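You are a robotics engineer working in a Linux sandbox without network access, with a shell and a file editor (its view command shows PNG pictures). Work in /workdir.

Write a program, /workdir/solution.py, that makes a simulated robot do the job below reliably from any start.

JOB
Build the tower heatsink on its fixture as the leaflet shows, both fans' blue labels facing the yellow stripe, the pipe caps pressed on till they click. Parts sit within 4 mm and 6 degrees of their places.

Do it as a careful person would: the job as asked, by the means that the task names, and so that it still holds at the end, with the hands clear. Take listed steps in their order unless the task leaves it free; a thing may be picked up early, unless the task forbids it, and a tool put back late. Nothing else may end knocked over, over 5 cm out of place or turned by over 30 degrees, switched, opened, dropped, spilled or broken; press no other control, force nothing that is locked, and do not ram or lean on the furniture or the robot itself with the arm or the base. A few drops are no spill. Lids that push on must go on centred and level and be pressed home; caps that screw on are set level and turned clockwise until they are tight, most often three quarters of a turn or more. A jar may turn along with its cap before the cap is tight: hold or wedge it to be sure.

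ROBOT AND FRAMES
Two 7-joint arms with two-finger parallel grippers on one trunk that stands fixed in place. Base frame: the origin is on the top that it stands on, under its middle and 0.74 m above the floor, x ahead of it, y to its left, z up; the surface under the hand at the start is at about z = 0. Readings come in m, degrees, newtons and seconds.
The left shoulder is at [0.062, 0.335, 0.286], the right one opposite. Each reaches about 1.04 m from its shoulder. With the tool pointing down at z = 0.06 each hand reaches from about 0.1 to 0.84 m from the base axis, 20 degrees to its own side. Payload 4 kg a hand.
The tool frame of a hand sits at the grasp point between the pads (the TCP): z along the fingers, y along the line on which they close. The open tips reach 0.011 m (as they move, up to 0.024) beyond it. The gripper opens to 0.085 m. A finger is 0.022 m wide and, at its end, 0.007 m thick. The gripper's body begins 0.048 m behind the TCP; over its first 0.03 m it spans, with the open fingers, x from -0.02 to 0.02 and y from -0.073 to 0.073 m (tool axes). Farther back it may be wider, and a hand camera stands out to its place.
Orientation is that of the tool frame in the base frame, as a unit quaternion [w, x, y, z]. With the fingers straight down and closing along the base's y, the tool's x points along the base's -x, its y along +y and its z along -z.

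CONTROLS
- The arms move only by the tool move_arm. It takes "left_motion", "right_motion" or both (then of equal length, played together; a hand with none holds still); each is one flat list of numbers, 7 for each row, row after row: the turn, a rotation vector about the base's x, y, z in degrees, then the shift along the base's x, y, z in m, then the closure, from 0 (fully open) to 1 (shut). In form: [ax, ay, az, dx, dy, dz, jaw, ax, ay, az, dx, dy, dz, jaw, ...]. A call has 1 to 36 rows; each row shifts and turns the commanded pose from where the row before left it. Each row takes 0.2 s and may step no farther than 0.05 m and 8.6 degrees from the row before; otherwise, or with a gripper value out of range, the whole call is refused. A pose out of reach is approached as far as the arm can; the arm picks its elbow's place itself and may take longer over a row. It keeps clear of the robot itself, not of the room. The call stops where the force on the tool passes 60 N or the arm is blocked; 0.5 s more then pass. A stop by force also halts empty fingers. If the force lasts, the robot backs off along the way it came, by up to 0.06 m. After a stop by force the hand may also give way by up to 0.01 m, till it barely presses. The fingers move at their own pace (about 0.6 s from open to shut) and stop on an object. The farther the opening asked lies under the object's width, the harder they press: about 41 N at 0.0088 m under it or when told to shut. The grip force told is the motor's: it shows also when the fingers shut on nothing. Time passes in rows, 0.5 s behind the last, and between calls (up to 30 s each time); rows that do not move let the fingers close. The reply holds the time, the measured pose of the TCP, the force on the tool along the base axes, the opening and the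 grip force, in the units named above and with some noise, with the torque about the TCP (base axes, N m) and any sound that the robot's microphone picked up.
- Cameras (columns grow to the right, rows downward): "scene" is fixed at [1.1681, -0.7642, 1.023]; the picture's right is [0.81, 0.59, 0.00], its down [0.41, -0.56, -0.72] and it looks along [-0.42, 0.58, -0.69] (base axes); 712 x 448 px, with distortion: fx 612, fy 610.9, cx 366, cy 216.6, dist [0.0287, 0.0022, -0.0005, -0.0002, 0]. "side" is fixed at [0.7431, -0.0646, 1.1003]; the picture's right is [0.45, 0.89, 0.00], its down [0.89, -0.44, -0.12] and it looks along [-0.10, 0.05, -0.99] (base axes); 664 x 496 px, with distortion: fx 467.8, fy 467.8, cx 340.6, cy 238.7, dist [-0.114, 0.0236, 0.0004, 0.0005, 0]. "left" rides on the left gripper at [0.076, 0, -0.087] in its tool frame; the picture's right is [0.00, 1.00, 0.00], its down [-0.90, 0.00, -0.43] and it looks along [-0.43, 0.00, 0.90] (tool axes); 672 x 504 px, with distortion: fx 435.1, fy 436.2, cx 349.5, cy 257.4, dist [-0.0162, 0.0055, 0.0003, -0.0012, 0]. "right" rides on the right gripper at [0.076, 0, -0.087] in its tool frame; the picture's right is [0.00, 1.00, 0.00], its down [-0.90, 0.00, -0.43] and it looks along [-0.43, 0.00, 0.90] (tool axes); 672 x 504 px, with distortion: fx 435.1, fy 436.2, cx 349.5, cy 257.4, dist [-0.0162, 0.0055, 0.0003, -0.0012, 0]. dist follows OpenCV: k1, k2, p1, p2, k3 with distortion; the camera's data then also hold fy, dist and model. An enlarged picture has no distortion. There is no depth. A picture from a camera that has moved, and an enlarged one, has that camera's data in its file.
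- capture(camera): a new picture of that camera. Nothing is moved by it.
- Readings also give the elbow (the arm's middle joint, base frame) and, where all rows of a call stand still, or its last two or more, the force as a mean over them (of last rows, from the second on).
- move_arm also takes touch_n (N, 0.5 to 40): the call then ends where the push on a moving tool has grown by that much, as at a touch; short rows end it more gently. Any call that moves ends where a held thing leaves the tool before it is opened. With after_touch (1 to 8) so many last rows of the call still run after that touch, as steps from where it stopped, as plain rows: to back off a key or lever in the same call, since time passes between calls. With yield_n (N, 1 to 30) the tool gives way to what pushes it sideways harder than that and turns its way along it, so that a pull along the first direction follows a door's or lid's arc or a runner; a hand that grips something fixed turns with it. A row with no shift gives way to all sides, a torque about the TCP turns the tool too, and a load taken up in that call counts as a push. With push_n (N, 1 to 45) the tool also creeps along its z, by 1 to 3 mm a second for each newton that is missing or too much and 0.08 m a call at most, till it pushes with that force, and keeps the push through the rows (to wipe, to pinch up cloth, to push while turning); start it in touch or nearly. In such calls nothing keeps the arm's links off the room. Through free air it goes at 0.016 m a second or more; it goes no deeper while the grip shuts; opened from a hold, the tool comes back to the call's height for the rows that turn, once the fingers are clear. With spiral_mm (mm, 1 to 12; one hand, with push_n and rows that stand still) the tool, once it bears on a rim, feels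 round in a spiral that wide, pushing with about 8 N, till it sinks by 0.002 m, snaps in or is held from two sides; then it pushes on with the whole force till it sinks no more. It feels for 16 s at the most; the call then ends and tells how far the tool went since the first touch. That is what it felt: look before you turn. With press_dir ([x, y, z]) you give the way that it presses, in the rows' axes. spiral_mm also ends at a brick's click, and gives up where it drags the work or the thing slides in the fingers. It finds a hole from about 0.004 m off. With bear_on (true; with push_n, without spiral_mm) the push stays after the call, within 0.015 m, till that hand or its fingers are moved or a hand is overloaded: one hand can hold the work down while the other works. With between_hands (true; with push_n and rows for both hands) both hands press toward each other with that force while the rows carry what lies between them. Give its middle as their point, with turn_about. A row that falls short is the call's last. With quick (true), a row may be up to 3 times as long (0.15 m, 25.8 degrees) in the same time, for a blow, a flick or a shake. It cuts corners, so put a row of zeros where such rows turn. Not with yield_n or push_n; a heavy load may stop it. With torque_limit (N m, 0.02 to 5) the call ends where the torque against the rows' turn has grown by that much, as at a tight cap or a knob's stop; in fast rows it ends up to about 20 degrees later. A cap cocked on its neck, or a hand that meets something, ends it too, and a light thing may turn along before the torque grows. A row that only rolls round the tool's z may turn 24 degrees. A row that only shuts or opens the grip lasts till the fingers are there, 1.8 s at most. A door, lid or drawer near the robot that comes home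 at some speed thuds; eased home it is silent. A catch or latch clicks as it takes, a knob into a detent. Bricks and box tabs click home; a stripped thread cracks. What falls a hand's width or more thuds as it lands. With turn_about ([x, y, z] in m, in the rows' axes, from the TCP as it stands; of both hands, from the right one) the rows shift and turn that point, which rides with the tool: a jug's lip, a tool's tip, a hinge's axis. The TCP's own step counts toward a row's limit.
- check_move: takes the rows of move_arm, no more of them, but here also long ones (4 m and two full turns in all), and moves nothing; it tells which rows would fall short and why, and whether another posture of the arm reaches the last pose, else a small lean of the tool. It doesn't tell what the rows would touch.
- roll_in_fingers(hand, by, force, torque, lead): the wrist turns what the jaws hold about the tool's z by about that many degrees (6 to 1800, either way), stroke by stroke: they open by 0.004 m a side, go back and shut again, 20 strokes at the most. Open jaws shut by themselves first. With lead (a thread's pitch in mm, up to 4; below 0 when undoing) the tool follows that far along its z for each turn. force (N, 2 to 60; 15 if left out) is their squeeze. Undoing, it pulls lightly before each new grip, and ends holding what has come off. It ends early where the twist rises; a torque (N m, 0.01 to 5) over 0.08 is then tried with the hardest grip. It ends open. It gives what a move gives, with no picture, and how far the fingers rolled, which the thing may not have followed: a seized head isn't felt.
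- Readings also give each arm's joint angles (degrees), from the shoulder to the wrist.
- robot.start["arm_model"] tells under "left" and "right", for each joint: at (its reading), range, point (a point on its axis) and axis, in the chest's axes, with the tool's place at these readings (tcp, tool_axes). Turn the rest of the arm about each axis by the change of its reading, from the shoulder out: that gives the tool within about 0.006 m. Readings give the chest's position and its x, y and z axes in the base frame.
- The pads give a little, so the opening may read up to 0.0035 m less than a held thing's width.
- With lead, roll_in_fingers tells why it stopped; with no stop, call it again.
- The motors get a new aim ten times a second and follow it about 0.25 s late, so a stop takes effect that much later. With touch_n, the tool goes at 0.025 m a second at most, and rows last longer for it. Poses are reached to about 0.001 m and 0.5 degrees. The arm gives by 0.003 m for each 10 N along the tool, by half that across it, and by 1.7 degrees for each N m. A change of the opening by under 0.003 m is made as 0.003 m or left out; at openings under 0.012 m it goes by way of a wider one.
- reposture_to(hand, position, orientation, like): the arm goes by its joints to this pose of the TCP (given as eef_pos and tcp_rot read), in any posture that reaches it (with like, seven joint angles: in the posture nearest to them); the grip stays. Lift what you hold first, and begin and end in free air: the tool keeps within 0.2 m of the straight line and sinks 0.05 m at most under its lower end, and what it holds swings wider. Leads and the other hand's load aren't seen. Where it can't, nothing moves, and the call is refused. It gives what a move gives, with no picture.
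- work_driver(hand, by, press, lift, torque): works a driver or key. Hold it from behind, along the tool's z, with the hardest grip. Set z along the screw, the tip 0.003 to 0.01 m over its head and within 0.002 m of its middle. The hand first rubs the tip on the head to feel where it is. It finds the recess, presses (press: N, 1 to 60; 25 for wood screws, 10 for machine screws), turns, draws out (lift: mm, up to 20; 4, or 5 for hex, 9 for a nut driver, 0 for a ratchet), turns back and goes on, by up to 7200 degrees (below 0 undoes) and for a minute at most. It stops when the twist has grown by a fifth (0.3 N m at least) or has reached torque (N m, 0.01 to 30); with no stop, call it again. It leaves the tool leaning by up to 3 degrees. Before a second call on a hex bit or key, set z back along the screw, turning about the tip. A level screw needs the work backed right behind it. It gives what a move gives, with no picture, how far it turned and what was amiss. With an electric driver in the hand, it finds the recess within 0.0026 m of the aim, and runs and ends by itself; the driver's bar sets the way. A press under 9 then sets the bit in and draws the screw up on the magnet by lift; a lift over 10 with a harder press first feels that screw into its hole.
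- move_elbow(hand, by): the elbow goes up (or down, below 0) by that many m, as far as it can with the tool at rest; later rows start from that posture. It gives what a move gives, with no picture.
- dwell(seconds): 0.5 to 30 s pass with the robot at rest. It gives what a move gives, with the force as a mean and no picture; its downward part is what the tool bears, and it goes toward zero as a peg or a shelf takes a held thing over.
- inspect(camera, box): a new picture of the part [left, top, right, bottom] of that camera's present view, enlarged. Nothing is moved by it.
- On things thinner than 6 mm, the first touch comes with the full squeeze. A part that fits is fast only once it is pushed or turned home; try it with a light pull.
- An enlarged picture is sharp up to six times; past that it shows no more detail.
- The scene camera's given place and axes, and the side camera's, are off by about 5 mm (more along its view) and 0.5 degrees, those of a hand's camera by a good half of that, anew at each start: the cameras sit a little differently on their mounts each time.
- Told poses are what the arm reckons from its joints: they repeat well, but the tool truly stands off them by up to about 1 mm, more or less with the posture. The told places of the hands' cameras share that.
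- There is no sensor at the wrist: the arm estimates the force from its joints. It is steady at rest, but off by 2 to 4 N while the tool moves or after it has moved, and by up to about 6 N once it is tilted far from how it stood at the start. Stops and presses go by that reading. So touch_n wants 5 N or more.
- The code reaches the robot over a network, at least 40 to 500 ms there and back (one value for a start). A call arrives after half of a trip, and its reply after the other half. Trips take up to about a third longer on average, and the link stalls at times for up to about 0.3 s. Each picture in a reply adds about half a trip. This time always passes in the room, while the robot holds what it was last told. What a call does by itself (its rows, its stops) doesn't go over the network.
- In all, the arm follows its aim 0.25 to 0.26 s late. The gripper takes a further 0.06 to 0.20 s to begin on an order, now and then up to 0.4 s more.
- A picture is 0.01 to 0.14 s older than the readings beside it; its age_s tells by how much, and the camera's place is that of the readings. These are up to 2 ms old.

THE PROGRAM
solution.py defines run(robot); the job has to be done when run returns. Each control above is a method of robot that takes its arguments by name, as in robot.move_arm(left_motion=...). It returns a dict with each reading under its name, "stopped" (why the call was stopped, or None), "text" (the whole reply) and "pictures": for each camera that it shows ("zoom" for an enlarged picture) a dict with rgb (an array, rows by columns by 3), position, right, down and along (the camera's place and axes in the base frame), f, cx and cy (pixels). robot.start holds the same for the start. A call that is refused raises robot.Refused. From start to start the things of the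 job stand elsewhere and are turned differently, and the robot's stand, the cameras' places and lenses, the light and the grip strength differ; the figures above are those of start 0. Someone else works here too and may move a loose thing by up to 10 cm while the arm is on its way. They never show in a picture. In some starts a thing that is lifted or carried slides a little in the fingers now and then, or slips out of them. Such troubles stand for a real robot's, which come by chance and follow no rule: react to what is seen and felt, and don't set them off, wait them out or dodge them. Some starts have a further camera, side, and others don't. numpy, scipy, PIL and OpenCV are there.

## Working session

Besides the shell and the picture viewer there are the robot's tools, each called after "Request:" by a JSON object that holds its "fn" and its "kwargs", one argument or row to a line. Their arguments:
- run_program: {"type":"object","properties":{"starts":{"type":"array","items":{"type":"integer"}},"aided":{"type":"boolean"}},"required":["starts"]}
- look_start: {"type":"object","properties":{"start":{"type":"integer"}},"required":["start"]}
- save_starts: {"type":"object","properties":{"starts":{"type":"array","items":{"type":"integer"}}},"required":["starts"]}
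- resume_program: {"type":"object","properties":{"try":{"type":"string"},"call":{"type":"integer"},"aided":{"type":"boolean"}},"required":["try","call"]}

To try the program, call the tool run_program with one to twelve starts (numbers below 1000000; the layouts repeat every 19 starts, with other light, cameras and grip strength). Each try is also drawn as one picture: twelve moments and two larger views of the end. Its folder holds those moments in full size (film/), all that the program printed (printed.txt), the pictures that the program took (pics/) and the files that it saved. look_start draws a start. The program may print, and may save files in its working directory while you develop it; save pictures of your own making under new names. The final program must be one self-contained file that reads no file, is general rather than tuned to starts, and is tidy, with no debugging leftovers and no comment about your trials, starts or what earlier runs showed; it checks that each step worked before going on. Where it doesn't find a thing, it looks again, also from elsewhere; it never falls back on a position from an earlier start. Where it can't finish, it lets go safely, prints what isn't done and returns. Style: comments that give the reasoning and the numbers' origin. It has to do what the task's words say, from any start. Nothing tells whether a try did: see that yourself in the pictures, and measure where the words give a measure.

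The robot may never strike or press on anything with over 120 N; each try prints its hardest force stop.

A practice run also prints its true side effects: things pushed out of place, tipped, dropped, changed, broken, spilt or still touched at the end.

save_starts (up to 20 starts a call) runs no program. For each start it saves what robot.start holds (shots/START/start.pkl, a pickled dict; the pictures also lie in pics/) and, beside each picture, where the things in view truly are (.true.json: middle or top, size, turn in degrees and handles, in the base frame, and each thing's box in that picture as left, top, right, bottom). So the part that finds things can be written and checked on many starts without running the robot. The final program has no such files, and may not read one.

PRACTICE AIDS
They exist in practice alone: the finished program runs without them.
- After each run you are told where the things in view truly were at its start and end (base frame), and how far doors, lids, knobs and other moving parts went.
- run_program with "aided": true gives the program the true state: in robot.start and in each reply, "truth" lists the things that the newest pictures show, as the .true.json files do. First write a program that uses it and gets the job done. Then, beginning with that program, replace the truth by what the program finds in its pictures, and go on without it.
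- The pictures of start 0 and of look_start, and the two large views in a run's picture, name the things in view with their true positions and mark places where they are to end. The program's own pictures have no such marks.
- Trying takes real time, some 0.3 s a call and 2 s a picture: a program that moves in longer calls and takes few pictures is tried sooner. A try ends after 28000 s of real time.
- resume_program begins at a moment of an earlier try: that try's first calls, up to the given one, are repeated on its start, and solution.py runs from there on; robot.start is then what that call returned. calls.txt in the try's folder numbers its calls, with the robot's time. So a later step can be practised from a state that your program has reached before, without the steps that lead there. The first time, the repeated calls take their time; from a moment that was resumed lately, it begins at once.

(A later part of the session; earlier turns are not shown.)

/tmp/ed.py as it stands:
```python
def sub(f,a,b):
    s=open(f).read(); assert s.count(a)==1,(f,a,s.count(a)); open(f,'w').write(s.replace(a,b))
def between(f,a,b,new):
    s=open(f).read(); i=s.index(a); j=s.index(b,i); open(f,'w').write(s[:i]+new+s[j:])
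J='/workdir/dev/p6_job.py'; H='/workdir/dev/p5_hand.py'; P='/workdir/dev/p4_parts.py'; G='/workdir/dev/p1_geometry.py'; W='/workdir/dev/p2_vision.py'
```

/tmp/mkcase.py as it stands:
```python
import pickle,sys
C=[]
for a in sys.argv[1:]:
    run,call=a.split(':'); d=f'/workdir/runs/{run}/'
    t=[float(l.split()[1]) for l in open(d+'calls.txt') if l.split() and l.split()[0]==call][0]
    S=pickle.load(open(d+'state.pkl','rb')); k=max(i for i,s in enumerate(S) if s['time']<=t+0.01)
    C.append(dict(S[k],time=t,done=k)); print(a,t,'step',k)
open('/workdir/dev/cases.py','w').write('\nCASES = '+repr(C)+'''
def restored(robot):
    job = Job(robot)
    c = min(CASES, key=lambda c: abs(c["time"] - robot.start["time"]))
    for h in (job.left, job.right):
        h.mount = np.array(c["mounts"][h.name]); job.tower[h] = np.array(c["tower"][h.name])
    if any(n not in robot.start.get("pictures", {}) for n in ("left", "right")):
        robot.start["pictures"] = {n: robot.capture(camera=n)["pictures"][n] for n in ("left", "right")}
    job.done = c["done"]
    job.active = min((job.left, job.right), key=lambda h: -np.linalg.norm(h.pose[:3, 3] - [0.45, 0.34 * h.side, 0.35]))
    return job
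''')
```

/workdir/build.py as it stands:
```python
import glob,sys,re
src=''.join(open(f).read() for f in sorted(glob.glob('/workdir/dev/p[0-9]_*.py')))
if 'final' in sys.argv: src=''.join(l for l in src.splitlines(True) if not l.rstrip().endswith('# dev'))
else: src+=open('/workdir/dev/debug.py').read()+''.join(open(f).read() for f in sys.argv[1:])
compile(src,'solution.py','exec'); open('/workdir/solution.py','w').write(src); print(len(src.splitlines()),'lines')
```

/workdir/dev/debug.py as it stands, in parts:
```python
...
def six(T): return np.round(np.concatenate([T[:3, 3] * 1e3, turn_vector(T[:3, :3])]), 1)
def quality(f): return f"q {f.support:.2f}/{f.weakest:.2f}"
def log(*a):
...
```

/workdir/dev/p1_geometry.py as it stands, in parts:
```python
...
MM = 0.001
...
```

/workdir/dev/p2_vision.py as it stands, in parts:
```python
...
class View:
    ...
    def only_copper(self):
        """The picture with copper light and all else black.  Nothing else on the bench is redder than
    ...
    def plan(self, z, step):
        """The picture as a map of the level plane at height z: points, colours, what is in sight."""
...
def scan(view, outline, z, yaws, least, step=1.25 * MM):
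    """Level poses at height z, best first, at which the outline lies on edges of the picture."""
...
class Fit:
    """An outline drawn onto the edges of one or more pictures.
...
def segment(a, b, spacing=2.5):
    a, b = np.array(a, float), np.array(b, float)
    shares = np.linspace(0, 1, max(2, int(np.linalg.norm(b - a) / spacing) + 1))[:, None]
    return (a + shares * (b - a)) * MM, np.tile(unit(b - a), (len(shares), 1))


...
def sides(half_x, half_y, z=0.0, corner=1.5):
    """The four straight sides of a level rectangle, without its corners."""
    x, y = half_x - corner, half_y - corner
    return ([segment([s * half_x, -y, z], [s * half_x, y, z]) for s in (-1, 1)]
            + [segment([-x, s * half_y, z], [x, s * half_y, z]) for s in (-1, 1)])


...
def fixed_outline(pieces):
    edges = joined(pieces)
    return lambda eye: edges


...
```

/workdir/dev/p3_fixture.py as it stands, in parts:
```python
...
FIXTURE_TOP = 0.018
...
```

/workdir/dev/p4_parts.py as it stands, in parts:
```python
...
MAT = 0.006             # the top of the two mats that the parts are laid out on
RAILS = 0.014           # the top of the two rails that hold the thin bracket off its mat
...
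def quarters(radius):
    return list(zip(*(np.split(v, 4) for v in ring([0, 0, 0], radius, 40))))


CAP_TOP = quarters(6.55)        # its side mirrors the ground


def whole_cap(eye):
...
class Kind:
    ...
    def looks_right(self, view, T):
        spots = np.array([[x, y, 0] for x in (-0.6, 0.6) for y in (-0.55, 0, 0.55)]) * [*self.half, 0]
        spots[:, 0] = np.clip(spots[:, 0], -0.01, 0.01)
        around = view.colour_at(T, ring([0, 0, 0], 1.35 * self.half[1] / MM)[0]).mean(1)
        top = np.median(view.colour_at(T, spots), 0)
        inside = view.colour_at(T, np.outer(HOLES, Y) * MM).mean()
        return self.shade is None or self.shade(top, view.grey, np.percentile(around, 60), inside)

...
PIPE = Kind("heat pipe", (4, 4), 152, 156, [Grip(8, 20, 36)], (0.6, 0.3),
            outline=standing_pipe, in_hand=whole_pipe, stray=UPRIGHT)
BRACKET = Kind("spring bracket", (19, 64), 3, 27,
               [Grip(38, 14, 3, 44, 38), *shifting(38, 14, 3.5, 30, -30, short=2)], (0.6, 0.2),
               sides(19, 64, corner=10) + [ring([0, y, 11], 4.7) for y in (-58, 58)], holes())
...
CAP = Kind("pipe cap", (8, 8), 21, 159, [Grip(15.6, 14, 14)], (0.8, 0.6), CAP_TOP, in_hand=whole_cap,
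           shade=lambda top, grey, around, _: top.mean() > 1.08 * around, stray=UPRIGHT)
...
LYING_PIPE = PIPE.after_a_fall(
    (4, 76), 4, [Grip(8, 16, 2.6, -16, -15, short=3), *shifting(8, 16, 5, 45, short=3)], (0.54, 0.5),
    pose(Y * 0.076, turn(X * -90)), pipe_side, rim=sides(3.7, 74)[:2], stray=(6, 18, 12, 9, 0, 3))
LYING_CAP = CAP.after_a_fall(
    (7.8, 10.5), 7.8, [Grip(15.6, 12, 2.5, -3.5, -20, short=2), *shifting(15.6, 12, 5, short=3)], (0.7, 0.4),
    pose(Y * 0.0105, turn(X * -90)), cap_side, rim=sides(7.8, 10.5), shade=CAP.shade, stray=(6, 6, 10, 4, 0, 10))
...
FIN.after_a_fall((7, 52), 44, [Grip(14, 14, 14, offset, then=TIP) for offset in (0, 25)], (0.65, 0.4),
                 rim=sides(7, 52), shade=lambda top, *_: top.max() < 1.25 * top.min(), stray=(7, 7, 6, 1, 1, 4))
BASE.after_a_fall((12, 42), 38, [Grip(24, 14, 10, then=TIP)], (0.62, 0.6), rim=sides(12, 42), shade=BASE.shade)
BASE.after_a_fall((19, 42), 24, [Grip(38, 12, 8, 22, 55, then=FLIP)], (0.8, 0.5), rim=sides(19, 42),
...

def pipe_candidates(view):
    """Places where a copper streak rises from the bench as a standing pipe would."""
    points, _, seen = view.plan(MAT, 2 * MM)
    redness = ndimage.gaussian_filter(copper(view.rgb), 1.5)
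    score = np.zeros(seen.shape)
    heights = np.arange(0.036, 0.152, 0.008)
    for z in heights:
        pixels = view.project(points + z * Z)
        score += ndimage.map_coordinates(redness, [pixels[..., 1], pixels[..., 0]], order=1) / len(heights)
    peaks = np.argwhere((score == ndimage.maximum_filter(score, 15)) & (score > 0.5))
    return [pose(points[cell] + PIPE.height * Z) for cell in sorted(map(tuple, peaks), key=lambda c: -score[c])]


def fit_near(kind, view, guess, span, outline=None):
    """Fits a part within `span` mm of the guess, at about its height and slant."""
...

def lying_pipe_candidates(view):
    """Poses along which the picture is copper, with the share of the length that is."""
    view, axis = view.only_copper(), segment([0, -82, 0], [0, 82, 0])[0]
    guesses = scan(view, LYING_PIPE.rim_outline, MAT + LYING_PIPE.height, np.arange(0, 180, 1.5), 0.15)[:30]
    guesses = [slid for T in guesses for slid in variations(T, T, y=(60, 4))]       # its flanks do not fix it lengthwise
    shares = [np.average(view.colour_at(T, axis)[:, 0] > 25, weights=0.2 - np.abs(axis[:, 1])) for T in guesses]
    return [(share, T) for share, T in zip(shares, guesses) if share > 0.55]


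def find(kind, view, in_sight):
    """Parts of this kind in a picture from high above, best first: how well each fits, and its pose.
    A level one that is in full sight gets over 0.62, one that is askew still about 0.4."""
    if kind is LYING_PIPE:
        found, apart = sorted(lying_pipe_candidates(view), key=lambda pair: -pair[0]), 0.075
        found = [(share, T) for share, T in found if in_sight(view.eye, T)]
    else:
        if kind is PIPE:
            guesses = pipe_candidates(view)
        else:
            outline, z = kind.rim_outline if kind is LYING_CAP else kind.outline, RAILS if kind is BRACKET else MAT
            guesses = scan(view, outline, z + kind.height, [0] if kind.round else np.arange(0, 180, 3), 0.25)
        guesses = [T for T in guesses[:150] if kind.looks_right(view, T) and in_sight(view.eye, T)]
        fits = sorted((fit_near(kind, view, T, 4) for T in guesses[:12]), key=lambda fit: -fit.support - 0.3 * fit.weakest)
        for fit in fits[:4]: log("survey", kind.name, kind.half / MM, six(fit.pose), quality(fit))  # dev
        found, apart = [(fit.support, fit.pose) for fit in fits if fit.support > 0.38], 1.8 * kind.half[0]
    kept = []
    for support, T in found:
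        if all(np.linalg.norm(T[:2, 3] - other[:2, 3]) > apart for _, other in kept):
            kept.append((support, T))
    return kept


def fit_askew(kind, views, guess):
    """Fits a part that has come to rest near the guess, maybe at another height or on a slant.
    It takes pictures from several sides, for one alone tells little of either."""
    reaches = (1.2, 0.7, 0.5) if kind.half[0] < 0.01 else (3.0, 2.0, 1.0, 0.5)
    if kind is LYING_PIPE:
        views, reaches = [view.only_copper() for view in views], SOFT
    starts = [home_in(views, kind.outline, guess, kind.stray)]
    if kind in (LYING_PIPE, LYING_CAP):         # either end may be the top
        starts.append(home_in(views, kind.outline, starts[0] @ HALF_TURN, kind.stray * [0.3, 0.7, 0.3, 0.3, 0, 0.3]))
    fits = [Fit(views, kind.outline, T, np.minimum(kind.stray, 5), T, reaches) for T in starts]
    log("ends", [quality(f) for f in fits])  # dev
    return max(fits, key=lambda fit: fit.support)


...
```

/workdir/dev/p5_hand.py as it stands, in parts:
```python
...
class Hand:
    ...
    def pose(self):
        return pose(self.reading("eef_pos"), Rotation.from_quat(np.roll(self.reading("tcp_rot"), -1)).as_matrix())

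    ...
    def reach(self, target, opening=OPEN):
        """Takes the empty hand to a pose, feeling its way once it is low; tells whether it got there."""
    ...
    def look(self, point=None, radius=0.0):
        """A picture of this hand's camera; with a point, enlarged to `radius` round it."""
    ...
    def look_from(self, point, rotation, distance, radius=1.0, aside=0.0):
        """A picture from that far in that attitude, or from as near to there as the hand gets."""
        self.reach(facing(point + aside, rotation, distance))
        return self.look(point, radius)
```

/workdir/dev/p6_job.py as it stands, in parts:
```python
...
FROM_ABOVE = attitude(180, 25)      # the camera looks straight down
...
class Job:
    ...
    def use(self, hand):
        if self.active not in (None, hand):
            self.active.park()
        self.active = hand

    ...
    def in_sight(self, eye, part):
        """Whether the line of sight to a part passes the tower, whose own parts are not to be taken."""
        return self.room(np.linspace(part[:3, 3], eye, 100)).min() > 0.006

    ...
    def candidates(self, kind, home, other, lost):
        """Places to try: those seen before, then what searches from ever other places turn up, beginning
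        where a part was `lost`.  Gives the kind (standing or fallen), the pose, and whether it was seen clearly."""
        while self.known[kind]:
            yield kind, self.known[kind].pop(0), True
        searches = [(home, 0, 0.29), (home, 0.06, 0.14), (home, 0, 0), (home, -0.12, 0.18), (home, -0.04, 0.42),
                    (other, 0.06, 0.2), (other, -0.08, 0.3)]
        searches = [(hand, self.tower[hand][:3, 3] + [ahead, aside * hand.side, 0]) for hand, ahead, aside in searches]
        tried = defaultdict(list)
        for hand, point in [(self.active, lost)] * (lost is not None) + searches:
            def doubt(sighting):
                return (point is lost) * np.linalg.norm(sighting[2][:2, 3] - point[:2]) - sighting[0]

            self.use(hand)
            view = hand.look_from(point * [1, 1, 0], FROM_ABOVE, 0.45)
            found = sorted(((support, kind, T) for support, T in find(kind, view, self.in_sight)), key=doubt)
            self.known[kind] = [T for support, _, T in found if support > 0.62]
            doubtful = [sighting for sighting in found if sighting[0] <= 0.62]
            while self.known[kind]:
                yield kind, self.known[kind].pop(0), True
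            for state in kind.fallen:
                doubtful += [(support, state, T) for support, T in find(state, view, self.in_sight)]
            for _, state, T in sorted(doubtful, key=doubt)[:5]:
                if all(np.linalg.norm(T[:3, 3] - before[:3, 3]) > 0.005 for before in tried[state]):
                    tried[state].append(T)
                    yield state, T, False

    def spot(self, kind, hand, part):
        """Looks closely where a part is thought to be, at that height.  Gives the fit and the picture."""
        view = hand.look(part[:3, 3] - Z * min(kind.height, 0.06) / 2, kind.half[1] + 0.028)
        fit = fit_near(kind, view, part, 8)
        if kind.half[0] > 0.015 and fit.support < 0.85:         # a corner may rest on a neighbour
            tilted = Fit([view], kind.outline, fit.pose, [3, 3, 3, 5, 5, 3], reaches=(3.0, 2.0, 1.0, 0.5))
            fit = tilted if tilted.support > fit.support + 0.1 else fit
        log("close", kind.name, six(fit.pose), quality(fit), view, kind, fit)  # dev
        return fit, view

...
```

```bash
cd /workdir && cat > /tmp/e.py <<'E'
exec(open('/tmp/ed.py').read())
sub(P,'''CAP_TOP = quarters(6.55)        # its side mirrors the ground
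''','''CAP_TOP = quarters(6.55)                        # its side mirrors the ground
CAP_FROM_AFAR = fixed_outline(quarters(6.9))    # glare spreads the top by about a third of a pixel
''')
sub(P,'''rim=sides(7, 52), shade''','''rim=sides(7, 51.6), shade''')
sub(P,'''(0.62, 0.6), rim=sides(12, 42), shade''','''(0.82, 0.6), rim=sides(12, 41.5), shade''')
between(P,'''        if kind is PIPE:
            guesses = pipe_candidates(view)''','''        for fit in fits[:4]: log("survey"''','''        outline = CAP_FROM_AFAR if kind is CAP else kind.outline
        if kind is PIPE:
            guesses = pipe_candidates(view)
        else:
            z, yaws = (RAILS if kind is BRACKET else MAT) + kind.height, [0] if kind.round else np.arange(0, 180, 3)
            guesses = scan(view, kind.rim_outline if kind is LYING_CAP else outline, z, yaws, 0.25)
        guesses = [T for T in guesses[:150] if kind.looks_right(view, T) and in_sight(view.eye, T)]
        fits = [fit_near(kind, view, T, 4, outline) for T in guesses[:12]]
        fits.sort(key=lambda fit: -fit.support - 0.3 * fit.weakest)
''')
sub(P,'''    log("ends", [quality(f) for f in fits])  # dev
    return max(fits, key=lambda fit: fit.support)
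''','''    for fit in fits:        # the arm's reckoning errs differently in each posture, so each picture judges by itself
        alone = [Fit([view], kind.outline, fit.pose, [0.7, 0.7, 0, 0, 0, 0], reaches=reaches[-2:]) for view in views]
        fit.support, fit.weakest = np.mean([(one.support, one.weakest) for one in alone], 0)
    return max(fits, key=lambda fit: fit.support)
''')
between(J,'''        tried = defaultdict(list)
''','''    def spot(self''','''        studied = defaultdict(list)
        for hand, point in [(self.active, lost)] * (lost is not None) + searches:
            def sightings(state):
                def doubt(sighting):
                    return (point is lost) * np.linalg.norm(sighting[1][:2, 3] - point[:2]) - sighting[0]
                return sorted(find(state, view, self.in_sight), key=doubt)

            self.use(hand)
            view = hand.look_from(point * [1, 1, 0], FROM_ABOVE, 0.45)
            standing = sightings(kind)
            self.known[kind] = [T for support, T in standing if support > 0.62]
            doubtful = [(kind, T) for support, T in standing if support <= 0.62][:5]
            while self.known[kind]:
                yield kind, self.known[kind].pop(0), True
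            doubtful += [(state, T) for state in kind.fallen for _, T in sightings(state)[:5]]
            doubtful = [(state, T) for state, T in doubtful
                        if all(np.linalg.norm(T[:3, 3] - before[:3, 3]) > 0.005 for before in studied[state])]
            self.use(hand)
            hand.reach(view.tool)
            for state, T in self.sift(hand, doubtful)[:3]:
                studied[state].append(T)
                yield state, T, False

    def sift(self, hand, sightings):
        """Those sightings that an enlarged picture from the same place bears out, best first."""
        kept = []
        for kind, seen in sightings:
            view = hand.look(seen[:3, 3], kind.half[1] + 0.035)
            fit = fit_askew(kind, [view], seen)
            log("sift", kind.name, kind.half / MM, six(seen), six(fit.pose), quality(fit), view, kind, fit)  # dev
            if fit.support > 0.75 * kind.sure[0]:
                kept.append((fit.support - kind.sure[0] + 0.3 * fit.weakest, kind, seen))
        return [sighting[1:] for sighting in sorted(kept, key=lambda sighting: -sighting[0])]

''')
E
python3 /tmp/e.py
grep -n "---- pipe cap \[0, -33" -A1 runs/044_start111/log.txt | cut -c1-150; awk '$2>=1224.5 && $2<1235' runs/044_start111/calls.txt | head -3; grep -n "TROUBLE" -B2 -A12 runs/044_start119/log.txt | cut -c1-130 | head -30;  awk '$2>=100 && $2<150' runs/044_start119/calls.txt | cut -c1-60 | head -50; cat /tmp/x.py
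```

```text
515 1224.9 s move_arm
516 1225.2 s inspect
517 1231.7 s move_arm
48-      mv r 132.7 [ 585.2 -244.9   68.5] d [ 0.1 -0.2 -0.7] F [ 1.  -1.7 -2.5] w 38.0 q [ -3  47 -20  86  19  51  66]  
49-      mv r 136.0 [499.2 -49.2 219.6] d [ -0.6   0.6 153.6] F [ 0.1 -1.3 -1. ] w 0.0 q [ 18  35 -24  77  14  71  46]  ['heard: t
50:TROUBLE the base block slipped out of the fingers [ 499.2  -49.2  219.6 -127.  -127.4    0.4]
51-      mv r 137.5 [499.5 -49.5 250.3] d [ 0.3 -0.3  0.3] F [-0.3  0.3 -1.7] w 0.0 q [ 18  34 -25  74  14  76  47]  
52-      mv r 139.6 [499.5 -49.5 250. ] d [ 0.3 -0.3  0. ] F [-0.4  0.3 -1.6] w 85.1 q [ 18  34 -25  74  14  76  47]  
53-      mv r 140.8 [499.2 -49.5 300.1] d [-0.3  0.   0.1] F [-0.5 -1.4 -0.7] w 85.1 q [ 19  32 -25  67  13  84  48]  
54-      mv r 142.1 [499.2 -49.6 299.7] d [-0.3 -0.1 -0.3] F [-0.4 -1.4 -0.7] w 85.1 q [ 19  32 -25  67  13  84  48]  
55-seated base block [ 1.   2.7  0.   0.  -0.  -0. ] q 0.29/0.06 #17
56-      mv r 147.7 [515.6 -50.  225.6] d [ 0.6 -0.1  0.6] F [ 1.1  0.5 -1.1] w 85.1 q [ 34  29  -2  85   8  59 -39]  
57-      mv r 149.2 [515.6 -50.2 213. ] d [ 0.6 -0.3  0.1] F [-0.1 -0.1 -2. ] w 85.1 q [ 34  29  -2  86   8  57 -39] {'touch_n': 1
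58-seated base block [-2.8  0.3 -0.1  0.  -0.  -0. ] q 0.33/0.00 #18
59-      mv r 154.7 [499.8 -35.  225.5] d [ 0.  -0.3  0.5] F [ 0.8 -0.6 -0.9] w 85.1 q [ 11  34 -30  82   9  63  51]  
60-      mv r 156.3 [500.4 -34.4 213.2] d [0.6 0.3 0.3] F [1.4 0.2 0.9] w 85.1 q [ 11  34 -30  83   9  61  51] {'touch_n': 10} 
61-seated base block [ 1.2  3.   0.4  0.  -0.  -0.1] q 0.40/0.42 #19
62-      mv r 162.6 [471.6 -49.3 338.5] d [ 0.4 -0.1 -0.1] F [ 0.8 -0.5 -1.6] w 85.1 q [ 40  13  -6  92  22  60 -55]  
44 100.6 s move_arm
45 102.6 s move_arm
46 102.6 s inspect
47 108.9 s move_arm
48 108.9 s capture
49 116.0 s move_arm
50 120.4 s move_arm
51 120.4 s inspect
52 124.5 s move_arm
53 124.6 s inspect
54 125.9 s move_arm
55 126.8 s move_arm
56 129.4 s move_arm
57 131.1 s move_arm
58 132.7 s move_arm
59 136.0 s move_arm
60 137.5 s move_arm
61 139.6 s move_arm
62 140.8 s move_arm
63 142.1 s move_arm
64 142.2 s inspect
65 147.7 s move_arm
66 149.2 s move_arm
67 149.2 s inspect
def run(robot):
    job = restored(robot)
    for kind, *place in STEPS[job.done:job.done + 1]:
        log("----", kind.name, place, job.active.reply["time"], job)
        try:
            job.build(kind, np.array(place) * MM)
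        except Trouble as t:
            log("FAILED", t); print("FAILED", job.done, t); break
        job.done += 1
    job.clear_away(job.active)grep: unrecognized option '---- pipe cap \[0, -33'
Usage: grep [OPTION]... PATTERNS [FILE]...
Try 'grep --help' for more information.
```

```bash
cd /workdir && python3 /tmp/mkcase.py 044_start111:515 044_start119:63 && python3 build.py dev/cases.py /tmp/x.py
```

```text
044_start111:515 1224.9 step 18
044_start119:63 142.1 step 0
1525 lines
```

Request:
{"fn": "resume_program", "kwargs": {
  "try": "044_start119",
  "call": 63
}}

```text
start 119: the program ran to its end; ended at 373 s after 92 calls; force stops 0; side effects: none; picture: runs/045_start119/film.png
truly, at the start (base frame, m): base block middle [0.585, -0.245, 0.018], turned 90.0 degrees; spring bracket middle [0.51, -0.245, 0.021], turned 90.0 degrees; fan cradle middle [0.395, -0.24, 0.021], turned 90.0 degrees; tower fan middle [0.571, 0.315, 0.046], turned 90.0 degrees; tower fan middle [0.486, 0.315, 0.046], turned 90.0 degrees; fin pack middle [0.583, 0.155, 0.013], turned 90.0 degrees; fin pack middle [0.509, 0.155, 0.013], turned 90.0 degrees; fin pack middle [0.435, 0.154, 0.013], turned 90.0 degrees; fin pack middle [0.361, 0.154, 0.013], turned 90.0 degrees; fin pack middle [0.386, 0.314, 0.013], turned 90.0 degrees; top cover middle [0.41, -0.4, 0.015], turned 90.0 degrees; short heat pipe middle [0.52, -0.46, 0.082], turned 90.0 degrees; short heat pipe middle [0.52, -0.42, 0.082], turned 90.0 degrees; short heat pipe middle [0.52, -0.38, 0.082], turned 90.0 degrees; short heat pipe middle [0.52, -0.34, 0.082], turned 90.0 degrees; pipe cap middle [0.585, -0.46, 0.017], turned 90.0 degrees
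truly, at the end (base frame, m): base block middle [0.5, -0.05, 0.03], turned 90.0 degrees; spring bracket middle [0.51, -0.245, 0.021], turned 90.0 degrees; fan cradle middle [0.394, -0.24, 0.021], turned 89.0 degrees; tower fan middle [0.571, 0.315, 0.046], turned 90.0 degrees; tower fan middle [0.486, 0.315, 0.046], turned 90.0 degrees; fin pack middle [0.583, 0.155, 0.013], turned 90.0 degrees; fin pack middle [0.509, 0.155, 0.013], turned 90.0 degrees; fin pack middle [0.435, 0.154, 0.013], turned 90.0 degrees; fin pack middle [0.361, 0.154, 0.013], turned 90.0 degrees; fin pack middle [0.386, 0.314, 0.013], turned 90.0 degrees; top cover middle [0.41, -0.4, 0.015], turned 90.0 degrees; short heat pipe middle [0.52, -0.46, 0.082], turned 90.0 degrees; short heat pipe middle [0.52, -0.42, 0.082], turned 90.0 degrees; short heat pipe middle [0.52, -0.38, 0.082], turned 90.0 degrees; short heat pipe middle [0.52, -0.34, 0.082], turned 90.0 degrees; pipe cap middle [0.585, -0.46, 0.017], turned 90.0 degrees
Setback: the base block had to be set down for a better grip
```

Request:
{"fn": "resume_program", "kwargs": {
  "try": "044_start111",
  "call": 515
}}

```text
start 111: the program ran to its end; ended at 1303 s after 36 calls; force stops 0; side effects: none; picture: runs/046_start111/film.png
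truly, at the start (base frame, m): base block middle [0.585, -0.245, 0.018], turned 90.0 degrees; spring bracket middle [0.51, -0.245, 0.021], turned 90.0 degrees; fan cradle middle [0.395, -0.24, 0.021], turned 90.0 degrees; tower fan middle [0.57, 0.3, 0.046], turned 90.0 degrees; tower fan middle [0.485, 0.3, 0.046], turned 90.0 degrees; fin pack middle [0.581, 0.14, 0.013], turned 90.0 degrees; fin pack middle [0.507, 0.14, 0.013], turned 90.0 degrees; fin pack middle [0.433, 0.14, 0.013], turned 90.0 degrees; fin pack middle [0.359, 0.14, 0.013], turned 90.0 degrees; fin pack middle [0.385, 0.3, 0.013], turned 90.0 degrees; top cover middle [0.41, -0.4, 0.015], turned 90.0 degrees; short heat pipe middle [0.52, -0.46, 0.082], turned 90.0 degrees; short heat pipe middle [0.52, -0.42, 0.082], turned 90.0 degrees; short heat pipe middle [0.52, -0.38, 0.082], turned 90.0 degrees; short heat pipe middle [0.52, -0.34, 0.082], turned 90.0 degrees; pipe cap middle [0.585, -0.46, 0.017], turned 90.0 degrees
truly, at the end (base frame, m): base block middle [0.5, -0.05, 0.03], turned 90.0 degrees; spring bracket middle [0.5, -0.051, 0.049], turned 90.0 degrees; fan cradle middle [0.5, -0.05, 0.06], turned 90.0 degrees; tower fan middle [0.535, -0.05, 0.102], turned 90.0 degrees; tower fan middle [0.465, -0.049, 0.102], turned 90.0 degrees; fin pack middle [0.5, -0.05, 0.079], turned 90.0 degrees; fin pack middle [0.5, -0.051, 0.107], turned 90.0 degrees; fin pack middle [0.5, -0.051, 0.121], turned 90.0 degrees; fin pack middle [0.5, -0.051, 0.093], turned 90.0 degrees; fin pack middle [0.5, -0.051, 0.135], turned 90.0 degrees; top cover middle [0.5, -0.051, 0.145], turned 89.0 degrees; short heat pipe middle [0.5, -0.017, 0.098], turned 101.0 degrees; short heat pipe middle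 [0.5, -0.039, 0.098], turned 90.0 degrees; short heat pipe middle [0.5, -0.061, 0.098], turned 88.0 degrees; short heat pipe middle [0.5, -0.083, 0.098], turned 79.0 degrees; pipe cap middle [0.5, -0.084, 0.166], turned 90.0 degrees
```

```bash
cd /workdir; for d in runs/045* runs/046*; do echo $d; grep -v "      mv" $d/log.txt | grep -v ^survey | cut -c1-200; done
```

```text
runs/045_start119
---- base block [0, 0, 0] 142.1
close base block [ 509.8 -219.1   30.    -0.    -0.    -2. ] q 0.38/0.08 #2
askew base block False [ 509.9 -225.    29.9   -0.    -0.     0. ] 3 [ 510.  -222.8   17.6   -0.4    0.2    0.2] q 0.51/0.18 #5
close base block [ 510.5 -263.8   29.5   -0.     0.    -0.6] q 0.30/0.07 #6
askew base block False [ 510.2 -268.4   29.8   -0.    -0.     0.7] 3 [ 510.1 -267.    17.6    0.5    0.2   -0. ] q 0.48/0.11 #9
sift base block [19. 42.] [ 520.3 -411.6   30.     0.     0.     0.3] [ 521.4 -415.7  -12.6    3.6  -32.    -0.7] q 0.40/0.07 #10
sift base block [19. 42.] [ 520.1 -365.9   30.     0.    -0.     0.1] [ 520.3 -366.    12.5    1.5  -37.    -0.4] q 0.42/0.00 #11
sift base block [12. 42.] [429.2 -53.2  44.    0.   -0.    3.1] [429.  -53.3  43.8   1.    0.1   2.9] q 0.75/1.00 #12
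sift base block [12. 42.] [ 517.7 -427.4   43.9    0.    -0.     0.1] [ 517.3 -439.4   27.5   17.6   -2.2   -0.1] q 0.42/0.11 #13
sift base block [12. 42.] [ 477.1 -127.2   44.1    0.    -0.    91.4] [ 475.  -123.8   36.6    4.3  -10.6   88.3] q 0.64/0.58 #14
sift base block [12. 42.] [ 517.5 -365.9   44.     0.     0.     0.2] [ 516.9 -367.2   64.9    1.    -8.9   -0. ] q 0.59/0.33 #15
sift base block [12. 42.] [ 522.8 -127.6   44.    -0.    -0.    90.1] [ 524.2 -124.3   36.5    1.5   -1.2   90.2] q 0.58/0.33 #16
sift base block [19. 42.] [ 513.9 -114.4   30.    -0.     0.    91.1] [ 525.8 -110.9   22.5   -1.     0.8   90.1] q 0.65/0.45 #17
sift base block [19. 42.] [ 472.5 -215.1   30.    -0.     0.     0.1] [ 473.8 -224.3   44.8   18.8  -17.6   -3.4] q 0.55/0.36 #18
sift base block [19. 42.] [ 413.1 -405.5   30.     0.    -0.     0.2] [ 404.9 -414.3   -0.3    0.9    0.5   -0.1] q 0.69/0.73 #19
sift base block [19. 42.] [ 516.5 -365.9   30.    -0.    -0.     0.1] [ 520.9 -365.6   -1.1    2.   -34.3   -0.4] q 0.73/0.93 #20
sift base block [19. 42.] [434.2 -41.2  30.    0.   -0.    3.1] [435.8 -51.9  42.2   0.1   1.1   3.1] q 1.00/1.00 #21
askew base block True [434.2 -41.2  30.    0.   -0.    3.1] 3 [436.4 -52.5  42.6   0.1   0.2   3. ] q 1.00/1.00 #24
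close base block [436.7 -53.1  42.7   0.1   0.2   3.1] q 1.00/1.00 #25
TROUBLE the base block had to be set down for a better grip [ 354.2 -120.1   89.5  -89.4   89.4   53.7]
askew base block False [353.3 -72.6  30.4  -0.    0.    0.1] 3 [353.1 -72.6  24.3  -0.    0.6   0. ] q 1.00/1.00 #29
close base block [353.7 -72.7  24.7   0.    0.6  -0. ] q 0.99/1.00 #30
held base block [-0.2  0.3 -0.4 -0.1  0.  -0.1] q 0.99/1.00 #31
entry False 2.2 [-0.3 -0.1 -2.9]
seat True 0.7 [ 1.3 -0.6 -1.9] [-0.1  0.2  0.7 -0.1 -0.1 -0.1]
seated base block [-0.4  0.7  0.5 -0.1  0.   0.1] q 1.00/1.00 #32
runs/046_start111
---- pipe cap [0, -33, 0] 1224.9
close pipe cap [ 584.9 -460.    27.     0.     0.     0. ] q 0.97/1.00 #2
close pipe cap [ 585.4 -460.1   27.     0.     0.     0. ] q 1.00/1.00 #3
held pipe cap [ 0.   0.4 -0.5 -0.   0.4 -0. ] q 1.00/1.00 #4
entry False 5.8 [0.1 0.1 0.5]
seat True 0.4 [-1.   0.4  1.1] [ 1.3 -0.1  0.4 -0.4 -0.   0.1]
on cap 0.1 0
press 0.0 [-0.9 -0.6  6.8] [0. 0. 0.] 0
press -0.3 [-1.  -0.4 10.6] [-0.1  0.8 -0. ] 0
press -0.5 [-1.8 -0.4 15.5] [ 0.7  0.1 -0. ] 0
press -1.6 [-0.1  0.  17. ] [ 1.1  0.5 -0. ] 1
seated pipe cap [ 0.5 -0.3  0.   0.   0.   0. ] q 0.75/0.70 #5
```

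```bash
cd /workdir && cat > /tmp/e.py <<'E'
exec(open('/tmp/ed.py').read())
between(P,'''def lying_pipe_candidates(view):''','''    guesses = [slid''','''def lying_pipe_candidates(view, ground):
    """Poses along which the picture is copper, with the share of the length that is."""
    view, axis = view.only_copper(), segment([0, -82, 0], [0, 82, 0])[0]
    guesses = scan(view, LYING_PIPE.rim_outline, ground + LYING_PIPE.height, np.arange(0, 180, 1.5), 0.15)[:30]
''')
sub(P,'''def pipe_candidates(view):
    """Places where a copper streak rises from the bench as a standing pipe would."""
    points, _, seen = view.plan(MAT, 2 * MM)''','''def pipe_candidates(view, ground):
    """Places where a copper streak rises from that height as a standing pipe would."""
    points, _, seen = view.plan(ground, 2 * MM)''')
between(P,'''def find(kind, view, in_sight):''','''        for fit in fits[:4]: log("survey"''','''def find(kind, view, ground, allowed):
    """Parts of this kind that rest at that height, in a picture from high above: how well each fits, and
    its pose.  A level one that is in full sight gets over 0.62, one that is askew still about 0.4."""
    if kind is LYING_PIPE:
        found, apart = sorted(lying_pipe_candidates(view, ground), key=lambda pair: -pair[0]), 0.075
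        found = [(share, T) for share, T in found if allowed(T)]
    else:
        outline = CAP_FROM_AFAR if kind is CAP else kind.outline
        if kind is PIPE:
            guesses = pipe_candidates(view, ground)
        else:
            yaws = [0] if kind.round else np.arange(0, 180, 3)
            guesses = scan(view, kind.rim_outline if kind is LYING_CAP else outline, ground + kind.height, yaws, 0.25)
        guesses = [T for T in guesses[:150] if kind.looks_right(view, T) and allowed(T)]
        fits = [fit_near(kind, view, T, 4, outline) for T in guesses[:12]]
        fits.sort(key=lambda fit: -fit.support - 0.3 * fit.weakest)
''')
between(J,'''            def sightings(state):''','''            doubtful = [(state, T) for state, T in doubtful
''','''            self.use(hand)
            view = hand.look_from(point * [1, 1, 0], FROM_ABOVE, 0.45)
            near = point if point is lost else None
            standing = self.sightings(kind, view, RAILS if kind is BRACKET else MAT, near)
            self.known[kind] = [T for support, T in standing if support > 0.62]
            while self.known[kind]:
                yield kind, self.known[kind].pop(0), True
            doubtful = [(kind, T) for support, T in standing if support <= 0.62][:5]
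            for state in kind.fallen + [kind] * (kind is BRACKET):
                doubtful += [(state, T) for _, T in self.sightings(state, view, MAT, near)[:5]]
            for state in kind.fallen + [kind]:
                doubtful += [(state, T) for _, T in self.sightings(state, view, FIXTURE_TOP, near)[:2]]
''')
sub(J,'''    def sift(self, hand, sightings):''','''    def sightings(self, kind, view, ground, near):
        """What a picture shows of this kind at that height, the clearest first and those `near` a point."""
        def allowed(part):
            on_fixture = np.linalg.norm(part[:2, 3] - self.tower[self.active][:2, 3]) < 0.11
            return (on_fixture or ground < FIXTURE_TOP) and self.in_sight(view.eye, part)

        def doubt(sighting):
            return (0 if near is None else np.linalg.norm(sighting[1][:2, 3] - near[:2])) - sighting[0]

        return sorted(find(kind, view, ground, allowed), key=doubt)

    def sift(self, hand, sightings):''')
sub(J,'''            for state, T in self.sift(hand, doubtful)[:3]:''','''            for state, T in self.sift(hand, doubtful)[:4]:''')
E
python3 /tmp/e.py; sed -n '/def candidates/,/def spot/p' dev/p6_job.py
for k in "pipe cap" "heat pipe" "fin pack" "fan cradle" "fan \[" "top cover" "spring bracket" "base block"; do echo "$k: $(grep -h "^seated $k" runs/0[234]*/log.txt | sed 's/.* q //' | awk '{print $1}' | sort | head -14 | tr '\n' ' ')"; done
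```

```text
    def candidates(self, kind, home, other, lost):
        """Places to try: those seen before, then what searches from ever other places turn up, beginning
        where a part was `lost`.  Gives the kind (standing or fallen), the pose, and whether it was seen clearly."""
        while self.known[kind]:
            yield kind, self.known[kind].pop(0), True
        searches = [(home, 0, 0.29), (home, 0.06, 0.14), (home, 0, 0), (home, -0.12, 0.18), (home, -0.04, 0.42),
                    (other, 0.06, 0.2), (other, -0.08, 0.3)]
        searches = [(hand, self.tower[hand][:3, 3] + [ahead, aside * hand.side, 0]) for hand, ahead, aside in searches]
        studied = defaultdict(list)
        for hand, point in [(self.active, lost)] * (lost is not None) + searches:
            self.use(hand)
            view = hand.look_from(point * [1, 1, 0], FROM_ABOVE, 0.45)
            near = point if point is lost else None
            standing = self.sightings(kind, view, RAILS if kind is BRACKET else MAT, near)
            self.known[kind] = [T for support, T in standing if support > 0.62]
            while self.known[kind]:
                yield kind, self.known[kind].pop(0), True
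            doubtful = [(kind, T) for support, T in standing if support <= 0.62][:5]
            for state in kind.fallen + [kind] * (kind is BRACKET):
                doubtful += [(state, T) for _, T in self.sightings(state, view, MAT, near)[:5]]
            for state in kind.fallen + [kind]:
                doubtful += [(state, T) for _, T in self.sightings(state, view, FIXTURE_TOP, near)[:2]]
            doubtful = [(state, T) for state, T in doubtful
                        if all(np.linalg.norm(T[:3, 3] - before[:3, 3]) > 0.005 for before in studied[state])]
            self.use(hand)
            hand.reach(view.tool)
            for state, T in self.sift(hand, doubtful)[:4]:
                studied[state].append(T)
                yield state, T, False

    def sightings(self, kind, view, ground, near):
        """What a picture shows of this kind at that height, the clearest first and those `near` a point."""
        def allowed(part):
            on_fixture = np.linalg.norm(part[:2, 3] - self.tower[self.active][:2, 3]) < 0.11
            return (on_fixture or ground < FIXTURE_TOP) and self.in_sight(view.eye, part)

        def doubt(sighting):
            return (0 if near is None else np.linalg.norm(sighting[1][:2, 3] - near[:2])) - sighting[0]

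        return sorted(find(kind, view, ground, allowed), key=doubt)

    def sift(self, hand, sightings):
        """Those sightings that an enlarged picture from the same place bears out, best first."""
        kept = []
        for kind, seen in sightings:
            view = hand.look(seen[:3, 3], kind.half[1] + 0.035)
            fit = fit_askew(kind, [view], seen)
            log("sift", kind.name, kind.half / MM, six(seen), six(fit.pose), quality(fit), view, kind, fit)  # dev
            if fit.support > 0.75 * kind.sure[0]:
                kept.append((fit.support - kind.sure[0] + 0.3 * fit.weakest, kind, seen))
        return [sighting[1:] for sighting in sorted(kept, key=lambda sighting: -sighting[0])]

    def spot(self, kind, hand, part):
pipe cap: 0.25/0.00 0.25/0.10 0.30/0.00 0.75/0.70 1.00/1.00 1.00/1.00 1.00/1.00 1.00/1.00 1.00/1.00 1.00/1.00 1.00/1.00 1.00/1.00 1.00/1.00 1.00/1.00 
heat pipe: 0.09/0.06 0.09/0.07 0.11/0.06 0.12/0.07 0.18/0.07 0.22/0.18 0.23/0.00 0.33/0.18 0.34/0.24 0.37/0.24 0.48/0.35 0.54/0.35 0.84/0.78 0.87/0.89 
fin pack: 0.84/0.71 0.85/0.76 0.85/0.76 0.85/0.76 0.85/0.94 0.87/0.76 0.87/0.76 0.87/0.76 0.87/0.82 0.87/0.82 0.87/0.82 0.87/1.00 0.88/0.76 0.88/0.76 
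fan cradle: 0.88/0.75 0.89/0.81 0.90/0.75 0.91/0.75 0.91/0.75 0.91/0.81 0.91/0.81 0.92/0.75 0.92/0.88 0.93/0.81 0.93/0.81 0.93/0.88 0.93/0.94 0.94/0.81 
fan \[: 0.70/0.73 0.73/0.87 0.73/0.93 0.75/1.00 0.75/1.00 0.75/1.00 0.75/1.00 0.75/1.00 0.75/1.00 0.75/1.00 0.75/1.00 0.75/1.00 0.75/1.00 0.75/1.00 
top cover: 0.51/0.03 0.67/1.00 0.67/1.00 0.69/0.78 0.72/0.89 0.75/1.00 0.92/1.00 0.92/1.00 0.92/1.00 0.92/1.00 0.92/1.00 0.94/1.00 0.94/1.00 0.94/1.00 
spring bracket: 0.23/0.00 0.41/0.12 0.43/0.12 0.63/0.46 0.66/0.38 0.68/0.52 0.70/0.62 0.70/0.64 0.70/0.67 0.72/0.54 0.72/0.68 0.73/0.62 0.73/0.62 0.74/0.50 
base block: 0.26/0.00 0.27/0.00 0.29/0.06 0.33/0.00 0.35/0.32 0.36/0.39 0.36/0.39 0.40/0.42 0.48/0.42 0.88/1.00 0.92/1.00 0.95/0.93 0.95/1.00 0.97/1.00 
```

```bash
cd /workdir && python3 build.py && rm -rf old/dev_047 && cp -r dev old/dev_047
```

```text
1513 lines
```

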